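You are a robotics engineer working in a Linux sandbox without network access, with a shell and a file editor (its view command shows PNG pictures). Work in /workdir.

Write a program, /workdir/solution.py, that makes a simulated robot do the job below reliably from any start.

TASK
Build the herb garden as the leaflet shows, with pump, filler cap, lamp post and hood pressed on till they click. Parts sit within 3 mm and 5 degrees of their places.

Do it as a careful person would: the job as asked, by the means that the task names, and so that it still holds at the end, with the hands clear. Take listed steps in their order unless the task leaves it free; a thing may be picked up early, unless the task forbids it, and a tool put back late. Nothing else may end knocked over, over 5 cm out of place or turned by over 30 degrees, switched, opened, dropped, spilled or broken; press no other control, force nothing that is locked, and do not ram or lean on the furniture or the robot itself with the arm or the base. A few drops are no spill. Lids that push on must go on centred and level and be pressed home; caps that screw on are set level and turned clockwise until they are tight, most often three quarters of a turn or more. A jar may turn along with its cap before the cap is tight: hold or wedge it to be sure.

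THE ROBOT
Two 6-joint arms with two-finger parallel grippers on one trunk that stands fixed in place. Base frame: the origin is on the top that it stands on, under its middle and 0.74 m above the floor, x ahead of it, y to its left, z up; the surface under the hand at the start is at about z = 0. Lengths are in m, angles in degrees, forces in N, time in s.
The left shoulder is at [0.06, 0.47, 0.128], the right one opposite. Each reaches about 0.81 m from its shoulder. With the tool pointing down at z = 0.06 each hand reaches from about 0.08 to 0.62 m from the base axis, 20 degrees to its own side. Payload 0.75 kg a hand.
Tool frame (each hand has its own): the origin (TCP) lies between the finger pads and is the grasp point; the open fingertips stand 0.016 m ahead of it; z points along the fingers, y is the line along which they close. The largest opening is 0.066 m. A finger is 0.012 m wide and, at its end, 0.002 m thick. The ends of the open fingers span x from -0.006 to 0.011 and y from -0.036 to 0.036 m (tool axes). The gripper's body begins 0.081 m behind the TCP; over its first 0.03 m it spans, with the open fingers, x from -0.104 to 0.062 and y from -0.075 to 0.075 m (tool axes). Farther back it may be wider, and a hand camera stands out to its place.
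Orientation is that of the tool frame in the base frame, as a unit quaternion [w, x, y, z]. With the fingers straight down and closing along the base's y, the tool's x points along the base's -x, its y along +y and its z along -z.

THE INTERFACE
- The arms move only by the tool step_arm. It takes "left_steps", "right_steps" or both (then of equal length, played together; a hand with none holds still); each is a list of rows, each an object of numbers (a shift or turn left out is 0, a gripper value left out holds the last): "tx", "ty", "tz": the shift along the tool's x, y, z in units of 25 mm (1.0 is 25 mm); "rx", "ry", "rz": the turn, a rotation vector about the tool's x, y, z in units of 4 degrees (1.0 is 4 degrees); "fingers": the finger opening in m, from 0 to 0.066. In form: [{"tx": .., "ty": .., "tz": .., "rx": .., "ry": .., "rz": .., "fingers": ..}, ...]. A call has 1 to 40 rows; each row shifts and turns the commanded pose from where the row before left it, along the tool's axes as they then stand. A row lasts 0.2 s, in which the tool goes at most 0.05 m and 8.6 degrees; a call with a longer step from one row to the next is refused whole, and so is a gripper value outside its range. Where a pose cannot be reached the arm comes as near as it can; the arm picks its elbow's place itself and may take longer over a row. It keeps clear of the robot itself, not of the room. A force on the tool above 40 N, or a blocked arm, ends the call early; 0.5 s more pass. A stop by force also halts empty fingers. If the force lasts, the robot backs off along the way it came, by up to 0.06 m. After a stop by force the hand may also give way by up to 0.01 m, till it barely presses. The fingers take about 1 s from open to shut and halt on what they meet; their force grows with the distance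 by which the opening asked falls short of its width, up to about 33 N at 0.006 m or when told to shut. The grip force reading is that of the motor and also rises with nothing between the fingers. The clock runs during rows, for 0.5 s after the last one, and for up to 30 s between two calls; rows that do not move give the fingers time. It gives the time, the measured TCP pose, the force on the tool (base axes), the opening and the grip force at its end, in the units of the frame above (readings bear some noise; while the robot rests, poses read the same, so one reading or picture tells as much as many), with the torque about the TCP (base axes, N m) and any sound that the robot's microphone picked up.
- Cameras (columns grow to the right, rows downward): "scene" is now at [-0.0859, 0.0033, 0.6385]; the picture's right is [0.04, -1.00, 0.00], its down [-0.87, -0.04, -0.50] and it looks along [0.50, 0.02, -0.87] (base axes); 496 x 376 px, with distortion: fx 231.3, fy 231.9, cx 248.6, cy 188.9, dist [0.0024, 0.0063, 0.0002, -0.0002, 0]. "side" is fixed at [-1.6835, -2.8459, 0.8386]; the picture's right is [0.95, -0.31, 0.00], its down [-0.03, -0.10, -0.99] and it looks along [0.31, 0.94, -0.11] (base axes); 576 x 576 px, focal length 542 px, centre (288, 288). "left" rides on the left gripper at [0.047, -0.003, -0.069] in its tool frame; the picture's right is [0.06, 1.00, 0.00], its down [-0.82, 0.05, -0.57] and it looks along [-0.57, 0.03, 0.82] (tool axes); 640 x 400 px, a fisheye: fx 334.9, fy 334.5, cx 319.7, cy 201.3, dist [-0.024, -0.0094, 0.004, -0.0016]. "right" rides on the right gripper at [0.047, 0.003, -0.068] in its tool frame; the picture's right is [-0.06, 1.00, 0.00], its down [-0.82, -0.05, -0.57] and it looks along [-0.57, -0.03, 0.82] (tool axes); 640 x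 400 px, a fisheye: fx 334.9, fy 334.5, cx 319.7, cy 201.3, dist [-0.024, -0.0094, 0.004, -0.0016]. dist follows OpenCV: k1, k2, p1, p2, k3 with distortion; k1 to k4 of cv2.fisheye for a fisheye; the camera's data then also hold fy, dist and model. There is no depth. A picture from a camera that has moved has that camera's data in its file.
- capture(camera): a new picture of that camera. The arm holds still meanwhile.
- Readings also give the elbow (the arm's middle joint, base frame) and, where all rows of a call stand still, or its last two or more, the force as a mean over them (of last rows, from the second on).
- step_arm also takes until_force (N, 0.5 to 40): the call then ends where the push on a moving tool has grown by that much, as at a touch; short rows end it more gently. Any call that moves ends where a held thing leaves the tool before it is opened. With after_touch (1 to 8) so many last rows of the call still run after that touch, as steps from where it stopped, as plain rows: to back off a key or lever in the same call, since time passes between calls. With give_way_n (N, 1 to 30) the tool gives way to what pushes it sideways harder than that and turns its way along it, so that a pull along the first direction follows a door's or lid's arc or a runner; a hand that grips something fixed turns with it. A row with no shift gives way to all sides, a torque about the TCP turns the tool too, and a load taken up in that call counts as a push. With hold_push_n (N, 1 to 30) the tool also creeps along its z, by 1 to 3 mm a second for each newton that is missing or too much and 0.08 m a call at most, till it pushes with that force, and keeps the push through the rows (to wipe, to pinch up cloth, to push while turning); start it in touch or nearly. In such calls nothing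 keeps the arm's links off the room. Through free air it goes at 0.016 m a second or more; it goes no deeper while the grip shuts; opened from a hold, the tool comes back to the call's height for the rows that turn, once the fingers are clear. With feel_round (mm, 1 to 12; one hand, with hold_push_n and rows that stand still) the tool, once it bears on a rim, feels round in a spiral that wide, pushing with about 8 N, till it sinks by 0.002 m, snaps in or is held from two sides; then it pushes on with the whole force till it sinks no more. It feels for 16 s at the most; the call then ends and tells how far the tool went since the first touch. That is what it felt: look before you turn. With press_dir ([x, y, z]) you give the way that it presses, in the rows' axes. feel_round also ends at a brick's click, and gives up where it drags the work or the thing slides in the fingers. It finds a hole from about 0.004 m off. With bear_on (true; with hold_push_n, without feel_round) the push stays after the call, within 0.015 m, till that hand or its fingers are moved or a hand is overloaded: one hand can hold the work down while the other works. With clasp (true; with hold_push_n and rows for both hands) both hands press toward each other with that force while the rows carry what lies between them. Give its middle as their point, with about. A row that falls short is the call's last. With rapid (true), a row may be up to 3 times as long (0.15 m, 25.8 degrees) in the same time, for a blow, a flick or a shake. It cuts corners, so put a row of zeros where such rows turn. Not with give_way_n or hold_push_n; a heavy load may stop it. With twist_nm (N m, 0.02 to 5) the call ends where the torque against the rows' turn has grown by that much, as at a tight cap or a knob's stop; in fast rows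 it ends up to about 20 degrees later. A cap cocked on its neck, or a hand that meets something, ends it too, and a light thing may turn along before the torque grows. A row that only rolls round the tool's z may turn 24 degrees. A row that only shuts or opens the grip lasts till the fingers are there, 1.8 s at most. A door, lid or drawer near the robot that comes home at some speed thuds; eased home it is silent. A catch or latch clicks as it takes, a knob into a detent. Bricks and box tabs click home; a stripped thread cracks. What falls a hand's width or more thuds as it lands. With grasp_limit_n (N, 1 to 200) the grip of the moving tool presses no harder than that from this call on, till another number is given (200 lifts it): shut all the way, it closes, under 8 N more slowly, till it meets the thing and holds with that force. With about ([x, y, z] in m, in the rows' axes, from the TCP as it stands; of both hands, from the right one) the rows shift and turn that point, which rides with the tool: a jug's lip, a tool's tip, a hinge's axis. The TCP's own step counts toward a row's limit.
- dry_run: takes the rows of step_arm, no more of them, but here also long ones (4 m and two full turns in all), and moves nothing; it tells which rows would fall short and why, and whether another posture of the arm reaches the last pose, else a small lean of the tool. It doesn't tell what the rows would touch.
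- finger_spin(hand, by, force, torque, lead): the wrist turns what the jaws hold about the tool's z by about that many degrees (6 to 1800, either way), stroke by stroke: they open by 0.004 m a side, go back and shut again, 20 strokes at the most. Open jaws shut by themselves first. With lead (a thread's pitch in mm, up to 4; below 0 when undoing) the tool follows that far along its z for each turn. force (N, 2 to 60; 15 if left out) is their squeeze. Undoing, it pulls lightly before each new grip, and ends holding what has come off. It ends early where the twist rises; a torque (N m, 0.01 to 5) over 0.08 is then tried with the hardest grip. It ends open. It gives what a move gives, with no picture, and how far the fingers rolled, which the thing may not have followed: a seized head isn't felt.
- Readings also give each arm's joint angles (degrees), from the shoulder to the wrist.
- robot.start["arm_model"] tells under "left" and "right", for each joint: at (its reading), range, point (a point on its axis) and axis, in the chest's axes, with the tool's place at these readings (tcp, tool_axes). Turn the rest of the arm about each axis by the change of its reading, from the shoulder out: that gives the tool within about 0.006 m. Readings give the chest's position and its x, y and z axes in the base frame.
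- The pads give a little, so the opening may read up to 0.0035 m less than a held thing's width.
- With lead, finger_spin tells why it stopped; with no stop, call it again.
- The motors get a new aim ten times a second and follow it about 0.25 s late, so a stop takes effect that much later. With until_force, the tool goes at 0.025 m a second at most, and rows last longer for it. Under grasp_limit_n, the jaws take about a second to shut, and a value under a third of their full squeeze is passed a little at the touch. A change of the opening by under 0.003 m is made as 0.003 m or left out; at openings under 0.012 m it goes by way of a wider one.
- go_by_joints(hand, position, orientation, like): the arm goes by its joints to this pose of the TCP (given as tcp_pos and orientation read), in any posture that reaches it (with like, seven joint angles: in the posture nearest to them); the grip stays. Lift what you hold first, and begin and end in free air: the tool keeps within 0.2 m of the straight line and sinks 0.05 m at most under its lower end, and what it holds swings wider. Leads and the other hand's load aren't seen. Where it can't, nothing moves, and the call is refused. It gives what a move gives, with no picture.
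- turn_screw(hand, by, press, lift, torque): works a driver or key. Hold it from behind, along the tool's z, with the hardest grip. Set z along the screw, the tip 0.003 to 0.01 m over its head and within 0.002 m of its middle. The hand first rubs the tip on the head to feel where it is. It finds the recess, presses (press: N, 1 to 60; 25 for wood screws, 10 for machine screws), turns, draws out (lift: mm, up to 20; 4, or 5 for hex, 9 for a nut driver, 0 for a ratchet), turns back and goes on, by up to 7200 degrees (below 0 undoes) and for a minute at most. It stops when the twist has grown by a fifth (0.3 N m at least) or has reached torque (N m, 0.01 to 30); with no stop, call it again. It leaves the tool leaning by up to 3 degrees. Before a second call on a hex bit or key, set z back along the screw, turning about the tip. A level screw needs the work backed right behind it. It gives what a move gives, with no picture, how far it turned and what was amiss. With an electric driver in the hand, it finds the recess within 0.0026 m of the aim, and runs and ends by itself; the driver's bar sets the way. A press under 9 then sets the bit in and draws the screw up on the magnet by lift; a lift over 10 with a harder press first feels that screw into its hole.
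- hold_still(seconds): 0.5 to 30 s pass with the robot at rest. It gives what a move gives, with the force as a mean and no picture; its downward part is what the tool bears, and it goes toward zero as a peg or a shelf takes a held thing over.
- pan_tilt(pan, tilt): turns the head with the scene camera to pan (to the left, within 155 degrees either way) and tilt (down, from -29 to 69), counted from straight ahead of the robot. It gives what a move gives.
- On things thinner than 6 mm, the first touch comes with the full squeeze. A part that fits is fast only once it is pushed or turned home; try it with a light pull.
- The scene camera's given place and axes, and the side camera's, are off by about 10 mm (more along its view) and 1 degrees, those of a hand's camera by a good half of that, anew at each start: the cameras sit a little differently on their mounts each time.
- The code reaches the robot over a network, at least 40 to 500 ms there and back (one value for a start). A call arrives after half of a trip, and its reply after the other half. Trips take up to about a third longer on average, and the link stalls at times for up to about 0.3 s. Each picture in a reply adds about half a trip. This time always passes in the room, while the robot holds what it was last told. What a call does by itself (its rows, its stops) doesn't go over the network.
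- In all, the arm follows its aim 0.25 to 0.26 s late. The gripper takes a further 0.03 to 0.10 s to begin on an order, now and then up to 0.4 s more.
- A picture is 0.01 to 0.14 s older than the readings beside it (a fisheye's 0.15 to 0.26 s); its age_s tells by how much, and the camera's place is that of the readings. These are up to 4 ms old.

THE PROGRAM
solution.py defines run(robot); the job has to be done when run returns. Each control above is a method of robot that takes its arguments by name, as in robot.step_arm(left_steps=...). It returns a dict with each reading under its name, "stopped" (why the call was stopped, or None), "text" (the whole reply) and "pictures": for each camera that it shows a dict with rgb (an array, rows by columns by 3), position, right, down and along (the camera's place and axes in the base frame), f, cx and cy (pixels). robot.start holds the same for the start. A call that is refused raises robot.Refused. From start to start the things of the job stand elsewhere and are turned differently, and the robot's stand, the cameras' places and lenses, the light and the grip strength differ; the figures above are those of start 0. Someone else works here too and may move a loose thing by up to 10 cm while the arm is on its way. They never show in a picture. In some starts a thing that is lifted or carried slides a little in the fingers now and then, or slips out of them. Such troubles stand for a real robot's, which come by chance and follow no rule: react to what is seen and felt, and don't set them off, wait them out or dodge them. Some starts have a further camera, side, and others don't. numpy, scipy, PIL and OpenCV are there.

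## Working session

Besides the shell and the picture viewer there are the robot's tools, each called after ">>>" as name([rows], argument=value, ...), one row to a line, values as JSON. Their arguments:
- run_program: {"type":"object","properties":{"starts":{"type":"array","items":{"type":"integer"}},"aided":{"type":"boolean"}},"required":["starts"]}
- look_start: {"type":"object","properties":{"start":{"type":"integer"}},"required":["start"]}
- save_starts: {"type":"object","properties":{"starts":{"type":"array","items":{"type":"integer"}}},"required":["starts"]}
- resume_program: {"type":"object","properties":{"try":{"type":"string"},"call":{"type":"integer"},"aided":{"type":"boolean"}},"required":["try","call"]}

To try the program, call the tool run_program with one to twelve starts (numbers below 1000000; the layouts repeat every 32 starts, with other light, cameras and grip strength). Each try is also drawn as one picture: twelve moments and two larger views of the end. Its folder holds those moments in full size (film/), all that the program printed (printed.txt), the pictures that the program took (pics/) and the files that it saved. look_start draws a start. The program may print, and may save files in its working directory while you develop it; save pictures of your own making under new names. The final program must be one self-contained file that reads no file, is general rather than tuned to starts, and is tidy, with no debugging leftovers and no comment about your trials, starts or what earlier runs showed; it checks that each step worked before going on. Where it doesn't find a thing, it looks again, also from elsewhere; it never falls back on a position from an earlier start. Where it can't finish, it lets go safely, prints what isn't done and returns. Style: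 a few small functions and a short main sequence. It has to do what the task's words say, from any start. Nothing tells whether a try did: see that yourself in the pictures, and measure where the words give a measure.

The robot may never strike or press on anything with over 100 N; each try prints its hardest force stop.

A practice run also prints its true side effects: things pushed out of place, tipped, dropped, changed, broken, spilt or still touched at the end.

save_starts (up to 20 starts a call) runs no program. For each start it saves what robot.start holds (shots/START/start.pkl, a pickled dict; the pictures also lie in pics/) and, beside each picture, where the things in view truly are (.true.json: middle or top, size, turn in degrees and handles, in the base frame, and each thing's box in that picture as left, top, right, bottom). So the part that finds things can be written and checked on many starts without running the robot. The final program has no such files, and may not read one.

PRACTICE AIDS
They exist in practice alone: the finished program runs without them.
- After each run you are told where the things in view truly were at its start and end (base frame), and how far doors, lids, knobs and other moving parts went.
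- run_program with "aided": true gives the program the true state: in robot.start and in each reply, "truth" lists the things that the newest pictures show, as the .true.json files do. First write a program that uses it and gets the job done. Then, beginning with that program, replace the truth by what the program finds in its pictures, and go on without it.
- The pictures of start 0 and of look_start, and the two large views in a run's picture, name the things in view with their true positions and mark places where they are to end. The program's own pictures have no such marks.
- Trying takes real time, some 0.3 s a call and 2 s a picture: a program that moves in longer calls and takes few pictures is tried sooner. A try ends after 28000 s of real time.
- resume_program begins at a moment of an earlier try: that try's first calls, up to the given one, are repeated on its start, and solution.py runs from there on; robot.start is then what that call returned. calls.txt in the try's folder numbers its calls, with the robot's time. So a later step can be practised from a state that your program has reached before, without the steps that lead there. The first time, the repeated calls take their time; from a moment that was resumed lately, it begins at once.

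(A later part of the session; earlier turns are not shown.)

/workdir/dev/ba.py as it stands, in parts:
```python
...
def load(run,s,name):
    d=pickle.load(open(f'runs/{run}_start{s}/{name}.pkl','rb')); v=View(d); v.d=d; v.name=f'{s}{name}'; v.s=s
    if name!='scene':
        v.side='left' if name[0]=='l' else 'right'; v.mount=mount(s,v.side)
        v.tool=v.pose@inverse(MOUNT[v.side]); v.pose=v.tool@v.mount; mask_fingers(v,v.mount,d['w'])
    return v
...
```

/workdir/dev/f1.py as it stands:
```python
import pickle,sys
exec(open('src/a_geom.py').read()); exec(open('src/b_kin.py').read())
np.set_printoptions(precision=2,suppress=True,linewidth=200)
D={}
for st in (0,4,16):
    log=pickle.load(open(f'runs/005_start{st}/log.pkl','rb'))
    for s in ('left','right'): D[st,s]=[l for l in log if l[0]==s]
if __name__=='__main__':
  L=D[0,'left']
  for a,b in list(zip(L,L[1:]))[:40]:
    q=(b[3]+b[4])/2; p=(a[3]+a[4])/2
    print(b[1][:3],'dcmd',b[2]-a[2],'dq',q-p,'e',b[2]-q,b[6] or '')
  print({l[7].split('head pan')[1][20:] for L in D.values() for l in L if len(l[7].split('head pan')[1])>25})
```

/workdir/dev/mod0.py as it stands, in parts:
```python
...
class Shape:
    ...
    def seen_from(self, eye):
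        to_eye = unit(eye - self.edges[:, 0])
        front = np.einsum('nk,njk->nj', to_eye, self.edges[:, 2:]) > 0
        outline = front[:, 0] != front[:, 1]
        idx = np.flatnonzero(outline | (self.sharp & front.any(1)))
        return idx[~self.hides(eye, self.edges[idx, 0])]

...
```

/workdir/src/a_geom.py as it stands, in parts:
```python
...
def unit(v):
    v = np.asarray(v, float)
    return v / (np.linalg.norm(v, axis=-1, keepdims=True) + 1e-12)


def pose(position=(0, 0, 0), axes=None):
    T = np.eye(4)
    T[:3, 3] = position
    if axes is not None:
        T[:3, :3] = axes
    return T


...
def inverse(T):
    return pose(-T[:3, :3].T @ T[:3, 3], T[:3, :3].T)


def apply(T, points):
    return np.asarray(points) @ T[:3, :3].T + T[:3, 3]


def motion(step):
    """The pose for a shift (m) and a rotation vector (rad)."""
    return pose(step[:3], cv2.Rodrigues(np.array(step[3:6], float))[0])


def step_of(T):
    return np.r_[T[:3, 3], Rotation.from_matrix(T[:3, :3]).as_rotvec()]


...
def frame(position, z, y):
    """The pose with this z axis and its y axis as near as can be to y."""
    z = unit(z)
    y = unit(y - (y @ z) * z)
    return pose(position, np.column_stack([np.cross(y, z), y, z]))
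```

View /workdir/tmp/a.png

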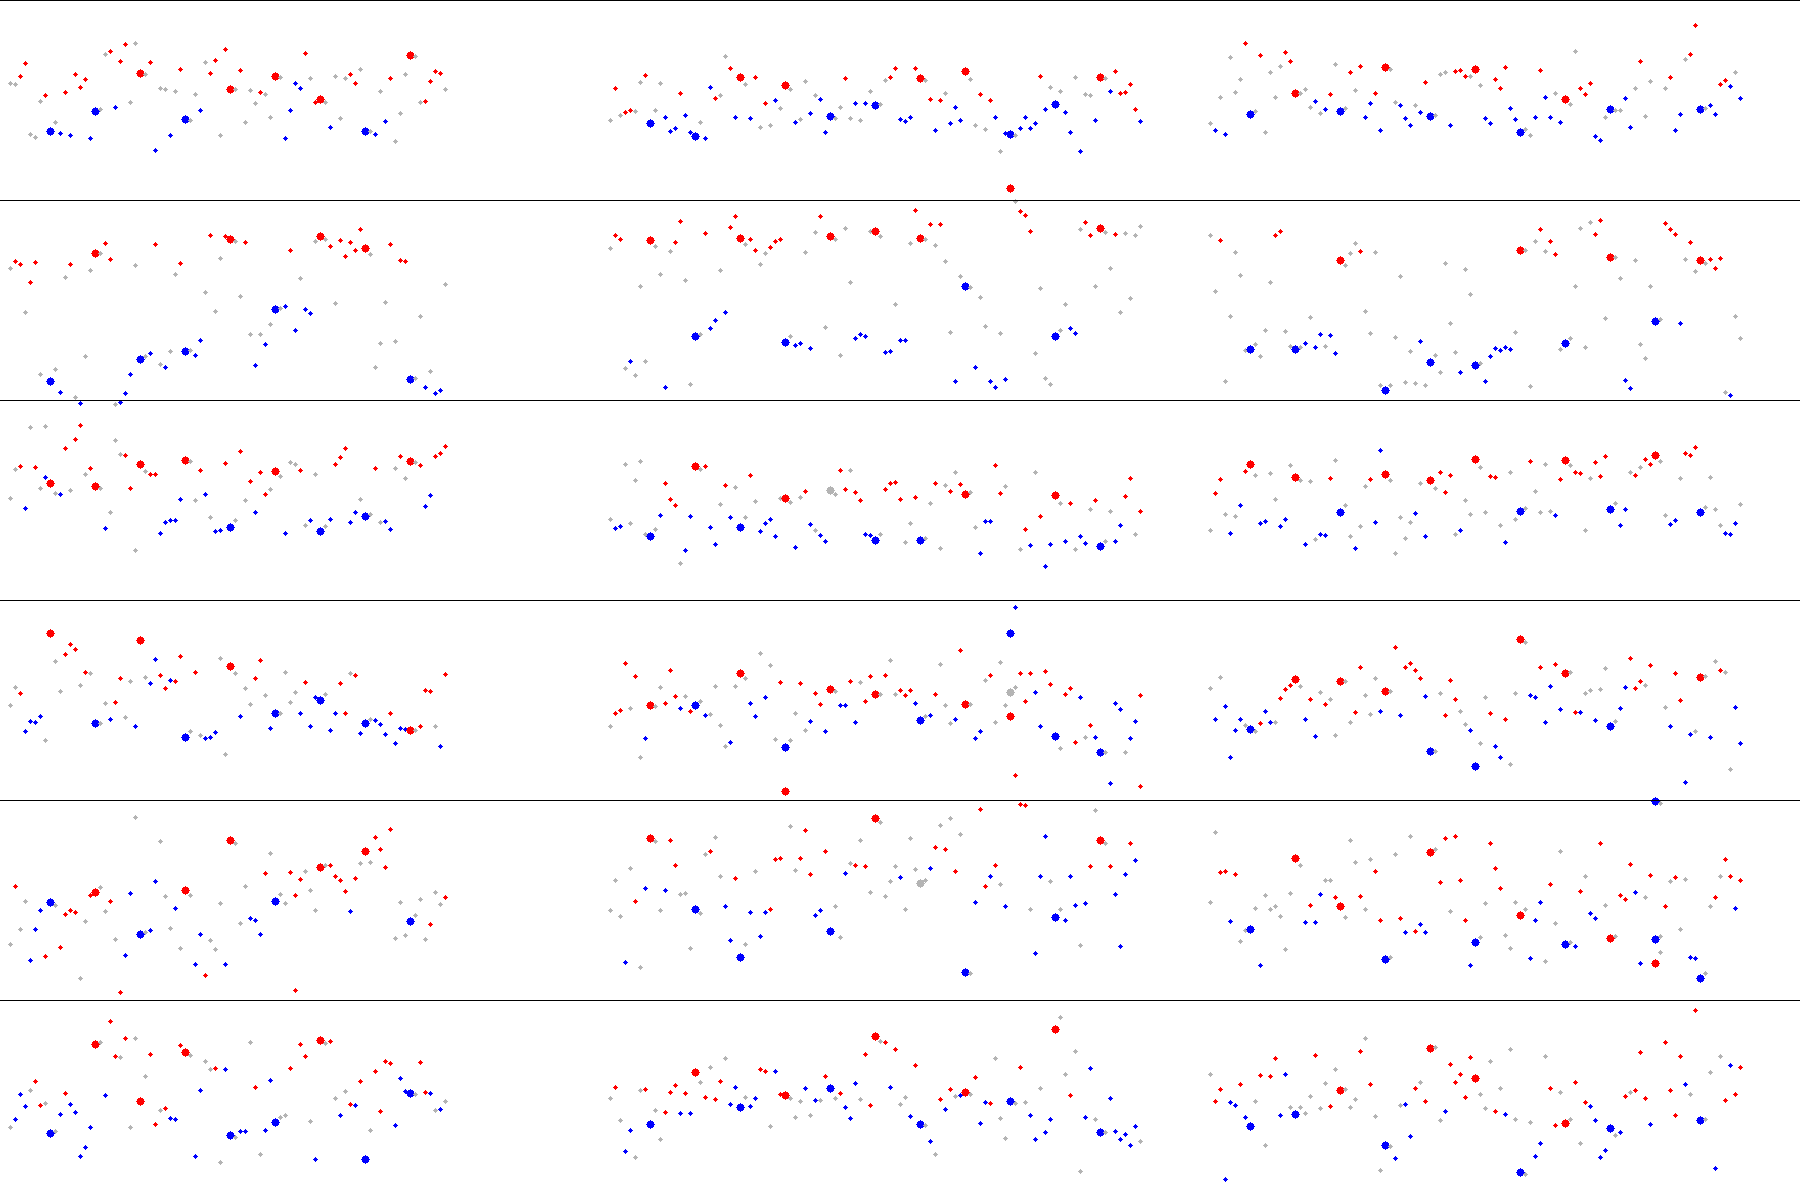

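```bash
cd /workdir; cat > dev/f4.py <<'E'
__name__='x'; exec(open('dev/f1.py').read())
R=[]
for k,L in D.items():
    if k[0]==0: L=L[:89]
    for a,b,c in zip(L,L[1:],L[2:]):
        if c[1]!='small' or b[1]=='still': continue
        qa,qb,qc=[(x[3]+x[4])/2 for x in (a,b,c)]
        ok=((qb-qa)*(qc-qb)>0)&(np.abs(qb-qa)>0.25)&(np.abs(c[2]-b[2])>0.3)&((c[2]-b[2])*(qb-qa)>0)
        R.append((ok,(c[2]-qc)-(b[2]-qb),c[2]-b[2]))
ok,dE,dC=[np.array([r[i] for r in R]) for i in range(3)]
for j in range(6):
    m=ok[:,j]; x=np.abs(dC[m,j]); y=dE[m,j]*np.sign(dC[m,j]); lo=x<np.median(x)
    print(j,m.sum(),'small steps %.2f: mean %.2f std %.2f | large %.2f: mean %.2f std %.2f'%(x[lo].mean(),y[lo].mean(),y[lo].std(),x[~lo].mean(),y[~lo].mean(),y[~lo].std()),'corr',np.array([np.corrcoef(dE[m&ok[:,i],j],dE[m&ok[:,i],i])[0,1] for i in range(6)]))
E
python3 dev/f4.py; grep -A45 "cmd" runs/004_start4/printed.txt | grep -v "^left cmd\|^right cmd" | tail -100 | cut -c1-130 | head -56
```

```text
0 112 small steps 0.49: mean -0.02 std 0.13 | large 0.98: mean 0.04 std 0.12 corr [ 1.    0.15 -0.14 -0.58  0.    0.57]
1 90 small steps 0.79: mean 0.03 std 0.19 | large 1.79: mean -0.03 std 0.19 corr [ 0.15  1.   -0.72  0.15  0.47 -0.05]
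2 128 small steps 0.63: mean 0.00 std 0.25 | large 1.48: mean 0.05 std 0.24 corr [-0.14 -0.72  1.    0.09 -0.78  0.09]
3 124 small steps 0.51: mean 0.01 std 0.19 | large 0.95: mean 0.07 std 0.16 corr [-0.58  0.15  0.09  1.    0.13 -0.43]
4 99 small steps 0.49: mean 0.07 std 0.20 | large 0.95: mean 0.00 std 0.26 corr [ 0.    0.47 -0.78  0.13  1.   -0.1 ]
5 126 small steps 0.53: mean 0.03 std 0.22 | large 0.97: mean 0.01 std 0.26 corr [ 0.57 -0.05  0.09 -0.43 -0.1   1.  ]
left t143.1 cmd [0.282 0.05  0.17 ] err mm [-1.5  1.4  2.6] rot [ 0.1 -0.1  0. ] F [-2.   3.9 -1.8] w 0.0659 None [] rt 1.6
left t144.1 cmd [0.284 0.05  0.17 ] err mm [-1.4  1.   2.7] rot [ 0.  -0.2  0.1] F [-2.1  4.5 -0.8] w 0.0659 None [] rt 1.0
left t145.1 cmd [0.286 0.05  0.17 ] err mm [-1.4  0.2  3. ] rot [-0.1 -0.3  0.1] F [-1.7  5.2 -1.3] w 0.0659 None [] rt 0.9
left t146.1 cmd [0.288 0.05  0.17 ] err mm [-1.6  0.2  3.6] rot [-0.2 -0.3  0.1] F [-2.6  4.6 -1.7] w 0.0659 None [] rt 1.0
left t147.1 cmd [0.29 0.05 0.17] err mm [-1.4  0.5  3. ] rot [-0.2 -0.3  0.1] F [-2.5  4.9 -2. ] w 0.0659 None [] rt 1.1
left t148.1 cmd [0.292 0.05  0.17 ] err mm [-1.1  0.6  3.5] rot [-0.1 -0.3  0.1] F [-2.8  4.9 -1.7] w 0.0659 None [] rt 1.1
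left t149.1 cmd [0.29 0.05 0.17] err mm [1.  0.5 3.5] rot [-0.1 -0.3  0.1] F [-0.5  0.7  0.8] w 0.0659 None [] rt 1.1
left t150.1 cmd [0.288 0.05  0.17 ] err mm [ 1.7 -0.1  3.3] rot [-0.1 -0.2  0. ] F [ 1.  -0.3 -0.1] w 0.0659 None [] rt 1.0
left t151.1 cmd [0.286 0.05  0.17 ] err mm [ 1.3 -0.8  2.5] rot [ 0.  -0.2  0. ] F [ 1.  -2.3  0.7] w 0.0659 None [] rt 1.7
left t152.1 cmd [0.284 0.05  0.17 ] err mm [ 1.5 -0.7  0.9] rot [ 0.3 -0.  -0. ] F [ 0.8 -2.6  0.1] w 0.0659 None [] rt 1.0
left t153.0 cmd [0.282 0.05  0.17 ] err mm [ 2.1 -0.2 -1.2] rot [0.5 0.1 0.1] F [ 1.  -2.2  1.5] w 0.0659 None [] rt 0.9
left t154.0 cmd [0.28 0.05 0.17] err mm [ 2.2 -0.8 -1.7] rot [ 0.6  0.1 -0. ] F [ 1.2 -2.9  1.5] w 0.0659 None [] rt 1.0
left t155.0 cmd [0.278 0.05  0.17 ] err mm [ 2.2 -0.2 -5.1] rot [0.9 0.3 0. ] F [ 2.  -4.3  1.6] w 0.0659 None [] rt 0.9
left t156.0 cmd [0.276 0.05  0.17 ] err mm [ 2.2 -1.1 -5.6] rot [ 1.   0.3 -0. ] F [ 2.  -3.6  1.3] w 0.0659 None [] rt 1.0
left t157.0 cmd [0.278 0.05  0.17 ] err mm [ 0.2 -1.2 -5.7] rot [0.9 0.3 0. ] F [-0.1 -2.6  0.9] w 0.0659 None [] rt 0.8
left t157.9 cmd [0.28 0.05 0.17] err mm [-0.2 -0.3 -5.5] rot [0.9 0.3 0.1] F [ 0.  -0.3 -1.2] w 0.0659 None [] rt 1.0
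left t159.0 cmd [0.28  0.052 0.17 ] err mm [ 0.7 -1.6 -5.8] rot [0.9 0.3 0.1] F [ 1.6 -2.5  0.8] w 0.0659 None [] rt 1.7
left t159.9 cmd [0.28  0.054 0.17 ] err mm [ 1.4 -1.3 -9.5] rot [1.3 0.5 0.1] F [ 2.6 -5.2  1.8] w 0.0659 None [] rt 1.1
left t160.9 cmd [0.28  0.056 0.17 ] err mm [  0.6  -1.7 -12. ] rot [1.6 0.6 0.1] F [ 0.8 -4.7  0.3] w 0.0659 None [] rt 1.0
left t161.9 cmd [0.28  0.058 0.17 ] err mm [  1.1  -2.4 -12.7] rot [1.7 0.7 0.1] F [ 2.1 -5.4  1.2] w 0.0659 None [] rt 1.0
left t162.9 cmd [0.28 0.06 0.17] err mm [  0.4  -2.3 -12.3] rot [1.7 0.7 0.1] F [ 2.9 -4.7  0.9] w 0.0659 None [] rt 1.1
left t163.9 cmd [0.28  0.062 0.17 ] err mm [  0.4  -1.9 -11.6] rot [1.7 0.7 0.1] F [ 2.8 -4.2  1.9] w 0.0659 None [] rt 1.0
left t164.9 cmd [0.28 0.06 0.17] err mm [  0.4   0.2 -11.5] rot [1.7 0.7 0.1] F [ 1.3 -3.4  0.1] w 0.0659 None [] rt 1.0
left t165.9 cmd [0.28  0.058 0.17 ] err mm [  0.6   1.8 -10.9] rot [1.6 0.6 0.1] F [-0.4  0.7 -2.8] w 0.0659 None [] rt 1.0
left t166.9 cmd [0.28  0.056 0.17 ] err mm [ 0.5  1.4 -8.1] rot [1.1 0.5 0.1] F [-0.6  2.4 -2.2] w 0.0659 None [] rt 1.0
left t167.8 cmd [0.28  0.054 0.17 ] err mm [ 1.2  1.9 -4.3] rot [0.7 0.1 0.1] F [-2.2  1.8 -2.5] w 0.0659 None [] rt 1.7
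left t168.8 cmd [0.28  0.052 0.17 ] err mm [ 1.2  1.8 -1.2] rot [ 0.2 -0.  -0. ] F [-1.1  3.4 -2.1] w 0.0659 None [] rt 1.0
left t169.8 cmd [0.28 0.05 0.17] err mm [1.2 1.9 2.4] rot [-0.1 -0.3  0. ] F [-2.6  4.6 -1.9] w 0.0659 None [] rt 1.0
left t170.9 cmd [0.28  0.048 0.17 ] err mm [1.4 2.4 2.6] rot [-0.1 -0.3  0. ] F [-1.9  4.5 -2.3] w 0.0659 None [] rt 1.0
left t171.9 cmd [0.28  0.046 0.17 ] err mm [0.8 1.9 3. ] rot [-0.1 -0.3  0. ] F [-1.7  4.5 -2.4] w 0.0659 None [] rt 1.0
left t172.8 cmd [0.28  0.048 0.17 ] err mm [ 0.8 -0.2  3.1] rot [-0.1 -0.3  0. ] F [-0.3  0.1  0.3] w 0.0659 None [] rt 1.0
left t173.8 cmd [0.28 0.05 0.17] err mm [ 0.3 -0.6  0.5] rot [ 0.3 -0.1 -0. ] F [ 0.9 -1.7  1.7] w 0.0659 None [] rt 1.0
left t174.8 cmd [0.28  0.05  0.172] err mm [ 0.3 -0.5 -1.7] rot [ 0.3 -0.1 -0. ] F [ 1.  -0.9  0.8] w 0.0659 None [] rt 1.0
left t176.0 cmd [0.28  0.05  0.174] err mm [-0.2  0.4 -3.6] rot [ 0.5  0.1 -0. ] F [-1.1  1.8 -1.2] w 0.0659 None [] rt 1.3
left t177.0 cmd [0.28  0.05  0.176] err mm [-0.3  0.8 -4.7] rot [0.7 0.1 0.1] F [-1.9  3.2 -2.5] w 0.0659 None [] rt 1.8
left t178.0 cmd [0.28  0.05  0.178] err mm [-0.3  0.9 -4.8] rot [0.7 0.1 0.1] F [-1.5  2.6 -2.7] w 0.0659 None [] rt 1.0
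left t179.0 cmd [0.28 0.05 0.18] err mm [-0.1  0.9 -5.1] rot [0.7 0.1 0.1] F [-0.7  3.  -1.7] w 0.0659 None [] rt 1.0
left t180.0 cmd [0.28  0.05  0.182] err mm [ 0.2  0.3 -3.3] rot [ 0.6 -0.   0.1] F [-2.   2.6 -2. ] w 0.0659 None [] rt 1.2
left t181.0 cmd [0.28 0.05 0.18] err mm [ 0.2  0.2 -1.2] rot [ 0.6 -0.   0.1] F [-0.6  1.5 -1.1] w 0.0659 None [] rt 1.2
left t182.0 cmd [0.28  0.05  0.178] err mm [ 0.5 -0.2  0.8] rot [ 0.5 -0.   0.1] F [ 0.2 -0.9  1.3] w 0.0659 None [] rt 1.1
left t183.1 cmd [0.28  0.05  0.176] err mm [ 0.8 -0.7  1.5] rot [ 0.2 -0.1  0.1] F [ 0.6 -1.8  1. ] w 0.0659 None [] rt 1.2
left t184.1 cmd [0.28  0.05  0.174] err mm [ 0.8 -0.6  1.7] rot [ 0.2 -0.1  0.1] F [ 1.2 -2.4  2.3] w 0.0659 None [] rt 1.1
left t185.1 cmd [0.28  0.05  0.172] err mm [ 0.5 -0.5  2. ] rot [ 0.3 -0.1  0.1] F [ 0.9 -1.9  1.2] w 0.0659 None [] rt 1.1
left t186.1 cmd [0.28 0.05 0.17] err mm [ 0.7 -0.6  2.3] rot [ 0.3 -0.1  0.1] F [ 0.3 -2.1  1.9] w 0.0659 None [] rt 1.0
left t187.0 cmd [0.28  0.05  0.168] err mm [ 0.8 -0.2  1.5] rot [ 0.3 -0.1  0.1] F [ 1.  -1.   1.9] w 0.0659 None [] rt 1.8
left t188.0 cmd [0.28  0.05  0.166] err mm [ 0.9 -0.5  2. ] rot [ 0.2 -0.1  0.1] F [ 0.8 -0.9  1.8] w 0.0659 None [] rt 1.2
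left t189.0 cmd [0.28  0.05  0.168] err mm [ 0.9 -0.4 -0.4] rot [ 0.2 -0.1  0.1] F [ 0.7 -0.4  0.1] w 0.0659 None [] rt 1.1
left t190.0 cmd [0.28 0.05 0.17] err mm [ 0.7  0.  -2.5] rot [ 0.3 -0.1  0.1] F [-1.5  2.1 -1.3] w 0.0659 None [] rt 1.1
left t191.0 cmd [0.31 0.05 0.17] err mm [-1.1  1.5  2.4] rot [-0.1 -0.3  0.1] F [-2.4  4.7 -2. ] w 0.0659 None [] rt 1.1
left t192.0 cmd [0.28 0.05 0.17] err mm [  4.5   0.1 -13.1] rot [ 1.7  0.7 -0. ] F [ 2.3 -4.8  1.2] w 0.0659 None [] rt 1.1
dither 0.008 [  0.1  -1.3 -13.6] [ 1.6  0.6 -0. ]
left t195.6 cmd [0.28 0.08 0.17] err mm [ -0.9  -4.  -11.1] rot [1.5 0.6 0.1] F [ 1.8 -3.8  1.6] w 0.0659 None [] rt 1.2
left t196.6 cmd [0.28 0.05 0.17] err mm [-0.7  2.4  2.2] rot [-0.1 -0.3  0. ] F [-2.2  3.2 -1.5] w 0.0659 None [] rt 1.1
dither 0.008 [0.6 0.3 3.5] [-0.1 -0.3  0.1]
left t200.4 cmd [0.28 0.05 0.22] err mm [0.6 0.7 3.7] rot [-0.1 -0.3  0.1] F [-1.6  4.5 -0.8] w 0.0659 None [] rt 1.5
left t201.5 cmd [0.28 0.05 0.17] err mm [ 1.2 -0.2  2. ] rot [ 0.3 -0.1  0.1] F [ 1.1 -2.3  2.1] w 0.0659 None [] rt 1.4
```

```bash
cd /workdir
cat > src/c_view.py <<'E'


# ---------------------------------------------------------------- pictures

def sample(image, uv, mode=cv2.INTER_LINEAR):
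    flat = np.asarray(uv, np.float32).reshape(-1, 2)
    padded = np.vstack([flat, np.zeros((1024 - len(flat) % 1024, 2), np.float32)]).reshape(-1, 1024, 2)
    values = cv2.remap(image, padded, None, mode, borderMode=cv2.BORDER_CONSTANT)
    return values.reshape((-1,) + image.shape[2:])[:len(flat)].reshape(np.shape(uv)[:-1] + image.shape[2:])


class View:
    """A picture with its camera's lens and pose; clear marks the pixels that show the room."""

    def __init__(self, picture):
        self.focal = np.array([picture['f'], picture.get('fy', picture['f'])])
        self.centre = np.array([picture['cx'], picture['cy']])
        self.fisheye = picture.get('model') == 'fisheye'
        self.bend = np.asarray(picture.get('dist', np.zeros(5)), float)
        self.pose = frame(picture['position'], picture['along'], np.array(picture['down'], float))
        self.image = cv2.GaussianBlur(picture['rgb'].astype(np.float32), (0, 0), 0.8)
        self.clear = np.zeros(self.image.shape[:2], np.uint8)
        self.clear[3:-3, 3:-3] = 1
        if self.fisheye:
            row, column = np.indices(self.clear.shape)
            self.clear[np.hypot(column - self.centre[0], row - self.centre[1]) > 325] = 0

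    @property
    def eye(self):
        return self.pose[:3, 3]

    def project(self, points):
        local = apply(inverse(self.pose), points)
        r, k = np.hypot(local[..., 0], local[..., 1]) + 1e-12, self.bend
        if self.fisheye:
            a = np.minimum(np.arctan2(r, local[..., 2]), 1.4)
            b = a * a
            a = a * (1 + b * (k[0] + b * (k[1] + b * (k[2] + b * k[3]))))
        else:
            a = np.minimum(r / np.maximum(local[..., 2], 1e-6), 2.2)
            a = a * (1 + a * a * (k[0] + a * a * k[1]))
        return self.centre + self.focal * local[..., :2] * (a / r)[..., None]

    def shows(self, uv):
        return sample(self.clear, uv, cv2.INTER_NEAREST) > 0

    def cover(self, outline, grow):
        """Marks what lies within this closed line of points as hidden."""
        points = np.vstack([np.linspace(a, b, 8) for a, b in zip(outline, np.roll(outline, -1, 0))])
        uv = [self.project(points).round().astype(np.int32)]
        cv2.fillPoly(self.clear, uv, 0)
        cv2.polylines(self.clear, uv, True, 0, 2 * grow)

    def edge_maps(self, blur):
        """For eight directions, how near each pixel is to an edge that runs that way."""
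        gx, gy = cv2.Sobel(self.image, -1, 1, 0, scale=0.125), cv2.Sobel(self.image, -1, 0, 1, scale=0.125)
        xx, yy, xy = (gx * gx).sum(2), (gy * gy).sum(2), (gx * gy).sum(2)
        size = np.sqrt(xx + yy)
        crisp = np.clip((size - cv2.blur(size, (9, 9)) - 0.7) / 3, 0, 1) * self.clear
        way = 0.5 * np.arctan2(2 * xy, xx - yy) + np.pi / 2
        disc = cv2.getStructuringElement(cv2.MORPH_ELLIPSE, (blur | 1, blur | 1))
        maps = [(255 * crisp * (np.abs(np.cos(way - k * np.pi / 8)) > 0.95)).astype(np.uint8) for k in range(8)]
        return np.array([cv2.blur(cv2.dilate(cv2.blur(m, (2, 2)), disc), (blur | 1, blur | 1)) for m in maps])


# ---------------------------------------------------------------- shapes

def rectangle(x0, x1, y0, y1, z):
    return np.array([[x0, y0, z], [x1, y0, z], [x1, y1, z], [x0, y1, z]]) / 1000


def circle(radius, z, x=0.0, y=0.0):
    a = np.arange(24) * np.pi / 12
    return np.c_[x + radius * np.cos(a), y + radius * np.sin(a), np.full(24, z)] / 1000


class Shape:
    """Convex solids and the edges that they show, built from sizes in millimetres."""

    def __init__(self, spacing, dark=False):
        self.spacing, self.dark = spacing / 1000, dark
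        self.edges = np.zeros((0, 4, 3))
        self.sharp = np.zeros(0, bool)
        self.solids = []
        self.skin = np.zeros((0, 3))

    def edge(self, a, b, face, other_face, sharp=True):
        count = max(1, round(np.linalg.norm(b - a) / self.spacing))
        points = np.linspace(a, b, 2 * count + 1)[1::2]
        rest = np.broadcast_to([unit(b - a), face, other_face], (count, 3, 3))
        self.edges = np.concatenate([self.edges, np.concatenate([points[:, None], rest], 1)])
        self.sharp = np.r_[self.sharp, np.full(count, sharp)]

    def mark(self, ring, face=Z):
        for a, b in zip(ring, np.roll(ring, -1, 0)):
            self.edge(a, b, face, face)
        return self

    def loft(self, low, high, drawn='low side high', solid=True):
        following = np.roll(np.arange(len(low)), -1)
        faces = unit(np.cross(low[following] - low, high - low))
        for i, j in enumerate(following):
            if 'low' in drawn:
                self.edge(low[i], low[j], faces[i], -Z)
            if 'high' in drawn:
                self.edge(high[i], high[j], faces[i], Z)
            if 'side' in drawn:
                self.edge(low[j], high[j], faces[i], faces[j], sharp=len(low) == 4)
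        if solid:
            normals = np.vstack([faces, -Z, Z])
            self.solids.append((normals, (normals * np.vstack([low, low[0], high[0]])).sum(1)))
            self.skin = np.vstack([self.skin] + [self.dots(ring) for ring in
                                                 np.linspace(low, high, 2 + int((high - low)[0, 2] / 0.02))])
        return self

    @staticmethod
    def dots(ring):
        if len(ring) > 4:
            return ring[::2]
        return np.vstack([np.linspace(a, b, 1 + int(np.linalg.norm(b - a) / 0.02), endpoint=False)
                          for a, b in zip(ring, np.roll(ring, -1, 0))])

    def box(self, x0, x1, y0, y1, z0, z1, **how):
        return self.loft(rectangle(x0, x1, y0, y1, z0), rectangle(x0, x1, y0, y1, z1), **how)

    def cone(self, r0, r1, z0, z1, x=0.0, y=0.0, **how):
        return self.loft(circle(r0, z0, x, y), circle(r1, z1, x, y), **how)

    def distance(self, points):
        """How far the points are outside the shape at least; below zero inside it."""
        return np.min([(points @ normals.T - offsets).max(-1) for normals, offsets in self.solids], 0)

    def hides(self, eye, points, margin=-0.0004):
        hidden = np.zeros(len(points), bool)
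        for normals, offsets in self.solids:
            rate = (points - eye) @ normals.T
            t = (offsets + margin - normals @ eye) / np.where(np.abs(rate) < 1e-12, 1e-12, rate)
            enter, leave = np.where(rate < 0, t, 0).max(1), np.where(rate >= 0, t, 1).min(1)
            hidden |= np.minimum(leave, 1) > np.maximum(enter, 0)
        return hidden

    def seen_from(self, eye):
        """The edge points in sight, their directions, and the outward directions of those on the outline."""
        front = np.einsum('nk,njk->nj', eye - self.edges[:, 0], self.edges[:, 2:]) > 0
        outline = front[:, 0] != front[:, 1]
        chosen = np.flatnonzero(outline | (self.sharp & front.any(1)))
        chosen = chosen[~self.hides(eye, self.edges[chosen, 0])]
        edges = self.edges[chosen]
        return edges[:, 0], edges[:, 1], (edges[:, 2] + edges[:, 3]) * outline[chosen, None]


# ---------------------------------------------------------------- fitting shapes to pictures

Fit = namedtuple('Fit', 'pose information share count')


def in_sight(view, points, others):
    """Which of these points the view shows, with other things in the way."""
    seen = view.shows(view.project(points))
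    if seen.any():
        middle = points[seen].mean(0) - view.eye
        width = np.linalg.norm(points[seen] - view.eye - middle, axis=1).max()
        for other in others:
            offset = other.pose[:3, 3] - view.eye
            along = np.clip(offset @ middle / (middle @ middle), 0, 1)
            if np.linalg.norm(offset - along * middle) < other.radius + width:
                back = inverse(other.pose)
                seen &= ~other.shape.hides(apply(back, view.eye), apply(back, points))
    return seen


def edges_in_sight(shape, T, view, others=()):
    edges = shape.seen_from(apply(inverse(T), view.eye))
    seen = in_sight(view, apply(T, edges[0]), others)
    return [values[seen] for values in edges]


def match_edges(view, T, edges, reach, dark):
    """Per edge point: its pixels per step of the pose, the pixels to the picture's edge, and that edge's strength."""
    points, tangents, outward = edges
    across = unit(np.cross(points - apply(inverse(T), view.eye), tangents))
    uv, ahead, aside = view.project(apply(T, [points, points + 1e-4 * tangents, points + 1e-4 * across]))
    along = unit(ahead - uv)
    normal = np.c_[along[:, 1], -along[:, 0]]
    scale = ((aside - uv) * normal).sum(1) / 1e-4
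    offsets = np.arange(-reach - 2.0, reach + 3)
    line = uv[:, None] + offsets[:, None] * normal[:, None]
    before, middle, after = sample(view.image, [line + k * along[:, None] for k in (-1.5, 0, 1.5)])
    profile = (before + middle + after) / 3
    slope = (profile[:, 2:] - profile[:, :-2]) / 2
    size = np.linalg.norm(slope, axis=2)
    if dark:
        way = np.sign((outward * across).sum(1) * scale)[:, None]
        size = np.where(way == 0, size, np.maximum(way * slope.sum(2) / 1.73, 0))
    a, b, c = size[:, :-2], size[:, 1:-1], size[:, 2:]
    slant = np.linalg.norm(after - before, axis=2)[:, 2:-2] / 3
    strength = np.maximum(b - 1.2 * slant, 0) * (b >= a) * (b > c) * view.shows(line[:, 2:-2])
    place = offsets[2:-2] + np.clip(0.5 * (a - c) / np.minimum(a - 2 * b + c, -1e-6), -0.5, 0.5)
    best = np.arange(len(points)), np.argmax(np.minimum(strength, 10) * np.exp(-(1.3 * place / reach) ** 2), 1)
    return scale[:, None] * np.c_[across, np.cross(points, across)], place[best], strength[best]


def doubt(shifts, turns):
    """The covariance of a pose, from its standard errors in millimetres and degrees."""
    return np.diag(np.r_[np.ones(3) * shifts / 1000, np.ones(3) * np.radians(turns)] ** 2)


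def fit_edges(edges_for, guess, views, covariance, reaches, dark=False):
    """The pose near the guess that lays the edges given by edges_for(pose, view) on those of the pictures."""
    T, prior = guess, np.linalg.inv(covariance)
    for reach in reaches:
        shown = [(view, edges_for(T, view)) for view in views]
        matches = [match_edges(view, T, edges, reach, dark) for view, edges in shown if len(edges[0])]
        if not matches:
            return Fit(guess, np.zeros((6, 6)), 0.0, 0)
        J, miss, strength = (np.concatenate(values) for values in zip(*matches))
        step, pull = np.zeros(6), prior @ step_of(inverse(guess) @ T)
        for _ in range(3):
            weight = 0.7 * (strength > 1.5) * np.minimum(strength / 8, 1) / (1 + ((miss - J @ step) * 4 / reach) ** 2)
            information = J.T @ (J * weight[:, None])
            step = np.linalg.solve(information + prior, J.T @ (weight * miss) - pull)
        T = T @ motion(step)
    return Fit(T, information, float(np.mean((np.abs(miss - J @ step) < 1.2) & (strength > 1.5))), len(miss))


def fit(shape, guess, views, covariance, reaches=(8, 5, 3, 2), others=()):
    return fit_edges(lambda T, view: edges_in_sight(shape, T, view, others), guess, views, covariance, reaches,
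                     shape.dark)


def edge_support(view, maps, edges, poses):
    """For many poses at once: how well these edge points lie on edges of the picture, and the share in view."""
    few = slice(None, None, 1 + len(edges[0]) // 120)
    ends = np.array([edges[0][few], edges[0][few] + 0.002 * edges[1][few]], np.float32)
    support, shown = [], []
    for some in np.array_split(np.asarray(poses, np.float32), 1 + len(poses) // 500):
        uv, ahead = view.project(ends[:, None] @ some[:, :3, :3].transpose(0, 2, 1) + some[:, None, :3, 3])
        way = np.round(np.arctan2(*(ahead - uv).T[::-1]).T * 8 / np.pi).astype(int) % 8
        seen = view.shows(uv)
        column, row = (uv.round().astype(int) * seen[..., None]).transpose(2, 0, 1)
        support.append((maps[way, row, column] * seen).mean(1) / 255)
        shown.append(seen.mean(1))
    return np.concatenate(support), np.concatenate(shown)


def scatter(T, covariance, count):
    """Poses spread round T."""
    steps = np.random.default_rng(0).normal(size=(count, 6)) @ np.linalg.cholesky(covariance).T
    poses = np.tile(np.eye(4), (count, 1, 1))
    poses[:, :3, :3], poses[:, :3, 3] = Rotation.from_rotvec(steps[:, 3:]).as_matrix(), steps[:, :3]
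    return T @ poses


def fit_from_afar(shape, guess, view, covariance, count=4000):
    """Like fit, for a guess that is too far off for the nearest edges to be the right ones."""
    poses = scatter(guess, covariance, count)
    support, shown = edge_support(view, view.edge_maps(15), shape.seen_from(apply(inverse(guess), view.eye)), poses)
    starts = poses[np.argsort(-support / (shown + 0.3))[:10]]
    fits = [fit(shape, T, [view], covariance, (24, 16, 12, 8, 5, 3)) for T in starts]
    best = max(fits, key=lambda found: found.share * found.count ** 0.3)
    return fit(shape, best.pose, [view], covariance)
E
sed -i '1s/^import math$/import math\nfrom collections import namedtuple/' src/a_geom.py
cat > src/d_parts.py <<'E'


# ---------------------------------------------------------------- the kit
# Each shape has its origin under the middle of its foot as it stands in the finished garden.

BOARD_TOP = 0.016
HOLES = (-118, -56, 56, 118)


def tank_shape():
    shape = Shape(5).box(-62, 62, -155, 155, 0, 74, solid=False).mark(rectangle(-58, 58, -151, 151, 74))
    for wall in ((-62, -58, -155, 155, 0, 74), (58, 62, -155, 155, 0, 74), (-62, 62, -155, -151, 0, 74),
                 (-62, 62, 151, 155, 0, 74), (-62, 62, -155, 155, 0, 4)):
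        shape.box(*wall, drawn='')
    shape.spacing = 0.003
    shape.box(-3.2, 35.2, -24.1, 24.1, 4, 8.3, solid=False).mark(rectangle(0.6, 31.4, -20.4, 20.4, 8.3))
    shape.cone(12.8, 12.8, 4, 28, x=-43, drawn='side high').mark(circle(9.4, 28, -43))
    return shape.box(62, 89, -18, 18, 0, 74).mark(rectangle(70.6, 81.4, -10.4, 10.4, 74))


def deck_shape():
    shape = Shape(5).box(-62, 62, -155, 155, 8, 12, drawn='high').box(-57, 57, -150, 150, 0, 8, drawn='')
    shape.cone(16, 16, 12, 34, drawn='side high').mark(circle(12.8, 34)).mark(circle(6.4, 12, -43)[::2])
    for y in HOLES:
        shape.mark(circle(19.3, 12, 0, y))
    return shape


def hood_shape():
    shape = Shape(4).box(-101, -51, -135, 135, 0, 15).mark(rectangle(-82, -70, -122, 122, 15))
    return shape.box(-51, -13, -12, 12, 1, 14).box(-13, 13, -18, 18, 0, 22)


SHAPES = {
    'tank': tank_shape(),
    'pump': Shape(2, dark=True).box(-15, 15, -20, 20, 0, 34).cone(5, 5, 34, 46, drawn='side high'),
    'float': Shape(2).cone(9, 9, 0, 30, drawn='side').cone(3, 3, 34, 88, drawn='side high'),
    'deck': deck_shape(),
    'cap': Shape(2).cone(19.5, 19.5, 0, 14),
    'pot': Shape(2.5, dark=True).cone(14.3, 18.8, 0, 41, drawn='low side').cone(23.5, 23.5, 41, 51),
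    'plug': Shape(2.5, dark=True).cone(11, 14.7, 0, 58),
    'dome': Shape(2.5).cone(27, 27, 0, 28).cone(27, 18, 28, 40, drawn='side high'),
    'post': Shape(4).box(-5, 5, -10, 10, 0, 25).box(-7, 7, -12, 12, 25, 250),
    'hood': hood_shape(),
}


class Thing:
    def __init__(self, kind, T, shape=None):
        self.kind, self.pose, self.shape = kind, T, shape or SHAPES[kind]
        self.radius = np.linalg.norm(self.shape.skin, axis=1).max()
        self.centre = (self.shape.skin.min(0) + self.shape.skin.max(0)) / 2

    @property
    def middle(self):
        return apply(self.pose, self.centre)
E
python3 - <<'E'
import pickle
tp,out,arms=pickle.load(open('/workdir/tmp/m5.pkl','rb')); print({k:round(v,1) for k,v in tp.items()})
E
sed -n 1,40p dev/m6.py
```

```text
{'tx': np.float64(255.7), 'ty': np.float64(-1.0), 'tw': np.float64(61.8), 'tl': np.float64(154.8), 'tz': np.float64(89.6), 'wall': np.float64(3.9), 'gx': np.float64(15.9), 'gw': np.float64(19.2), 'gl': np.float64(24.1), 'gt': np.float64(4.7), 'gz': np.float64(23.9), 'fz': 20, 'rx': np.float64(-42.6), 'rr': np.float64(12.8), 'ri': np.float64(9.3), 'rz': np.float64(43.6), 's0': np.float64(61.6), 's1': np.float64(88.9), 'sl': np.float64(17.9), 'sz': np.float64(89.8), 'hx': np.float64(76.0), 'hw': np.float64(5.4), 'hl': np.float64(10.4), 'dx': 440, 'dy': -1, 'dw': 62, 'dl': 155, 'dz': np.float64(27.1), 'dt': 3, 'h1': np.float64(56.0), 'h2': np.float64(118.0), 'hr': np.float64(19.3), 'hx0': np.float64(-0.1), 'nr': np.float64(16.0), 'ni': np.float64(12.8), 'nz': 50, 'fx': np.float64(-43.0), 'fr': np.float64(6.4), 'bx0': np.float64(182.7), 'bx1': np.float64(508.9), 'by0': np.float64(-439.8), 'by1': np.float64(427.2), 'bz': 16}
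__name__='x'
exec(open('dev/crops.py').read())
def G(p): return type('o',(),{k:v/1000 for k,v in p.items()})
def pot(g): return Shape(.002).cone(g.pr0,g.pr1,0,g.ph-g.pf).cone(g.pr2,g.pr2,g.ph-g.pf,g.ph).loop(circle(g.pri,g.ph))
def plug(g): return Shape(.002).cone(g.gr0,g.gr1,0,g.gh).loop(circle(g.gri,g.gh,n=8))
def cap(g): return Shape(.002).cone(g.cr,g.cr,0,g.ch)
def flo(g): return Shape(.002).cone(g.fr,g.fr,0,g.fh).cone(g.fs,g.fs,g.fh,g.ft,drawn='sh').cone(g.wr,g.wr,0,g.wh,drawn='hs')
def pump(g): return Shape(.002).box(-g.mx,g.mx,-g.my,g.my,-.023,-.023+g.mh).cone(g.mr,g.mr,-.023+g.mh,g.mt,g.mnx,g.mny)
def dome(g): return Shape(.002).cone(g.dr0,g.dr1,0,g.dh1).cone(g.dr1,g.dr2,g.dh1,g.dh,drawn='hs')
par=dict(pr0=14.5,pr1=18.5,pr2=23.5,ph=51,pf=6,pri=16,gr0=11,gr1=14.5,gh=58,gri=3,cr=19.5,ch=14,fr=9,fh=28,fs=3,ft=88,wr=13,wh=8,mx=20,my=15,mh=36,mr=5,mt=23,mnx=0,mny=0,dr0=27,dr1=27,dr2=18,dh1=28,dh=40)
B={'net pot':pot,'seed plug':plug,'filler cap':cap,'level float':flo,'water pump':pump,'seedling dome':dome}
def place(t):
    c=np.array(t['centre'])
    if t['name']=='water pump': return pose(c)@turn(Z,t['yaw'])@turn(X,90)
    if t['tilt']==0: return pose([c[0],c[1],0.016])
    if t['tilt']==180: return pose([c[0],c[1],0.051])@turn(X,180)
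_,_,_=0,0,0
exec(open('dev/m2.py').read().split("def model")[1].join(["def tankmodel",""]).split("if __name__")[0])
tp=pickle.load(open('tmp/m5.pkl','rb'))[0]; tk=tankmodel(tp)[:1]
for sh,T in tk: sh.sharp[:]=False; sh.edges=sh.edges[:1]; sh.sharp=sh.sharp[:1]
for s in (4,16,0):
    vs=[v for v in allviews(s) if v.name[-3:] in ['l00','l12','l13','l14','l15','l16','l17','l18','l19','l07','l05','r00','r14','r15','r16','r17','r18','r13','r08','r09','r03']]
    if s==4: vs=[v for v in vs if v.side=='left']
    th=[t for t in truth(s) if t['name'] in B and place(t) is not None]
    def model(p):
        g=G(p); sh={k:f(g) for k,f in B.items()}; import copy
        return [(copy.copy(sh[t['name']]),place(t)) for t in th]+tk
    free=[k for k in par if not (s==4 and k[0]=='d')]
    bundle(vs,model,par,free,[5,4,4,3,3,2,2],campr=(0.0003,0.001),parpr=0.002)
    if s==4: draw([v for v in vs if v.name[-3:] in('l14','l17')],model(par),'tmp/a.png',cols=1,scale=2)
```

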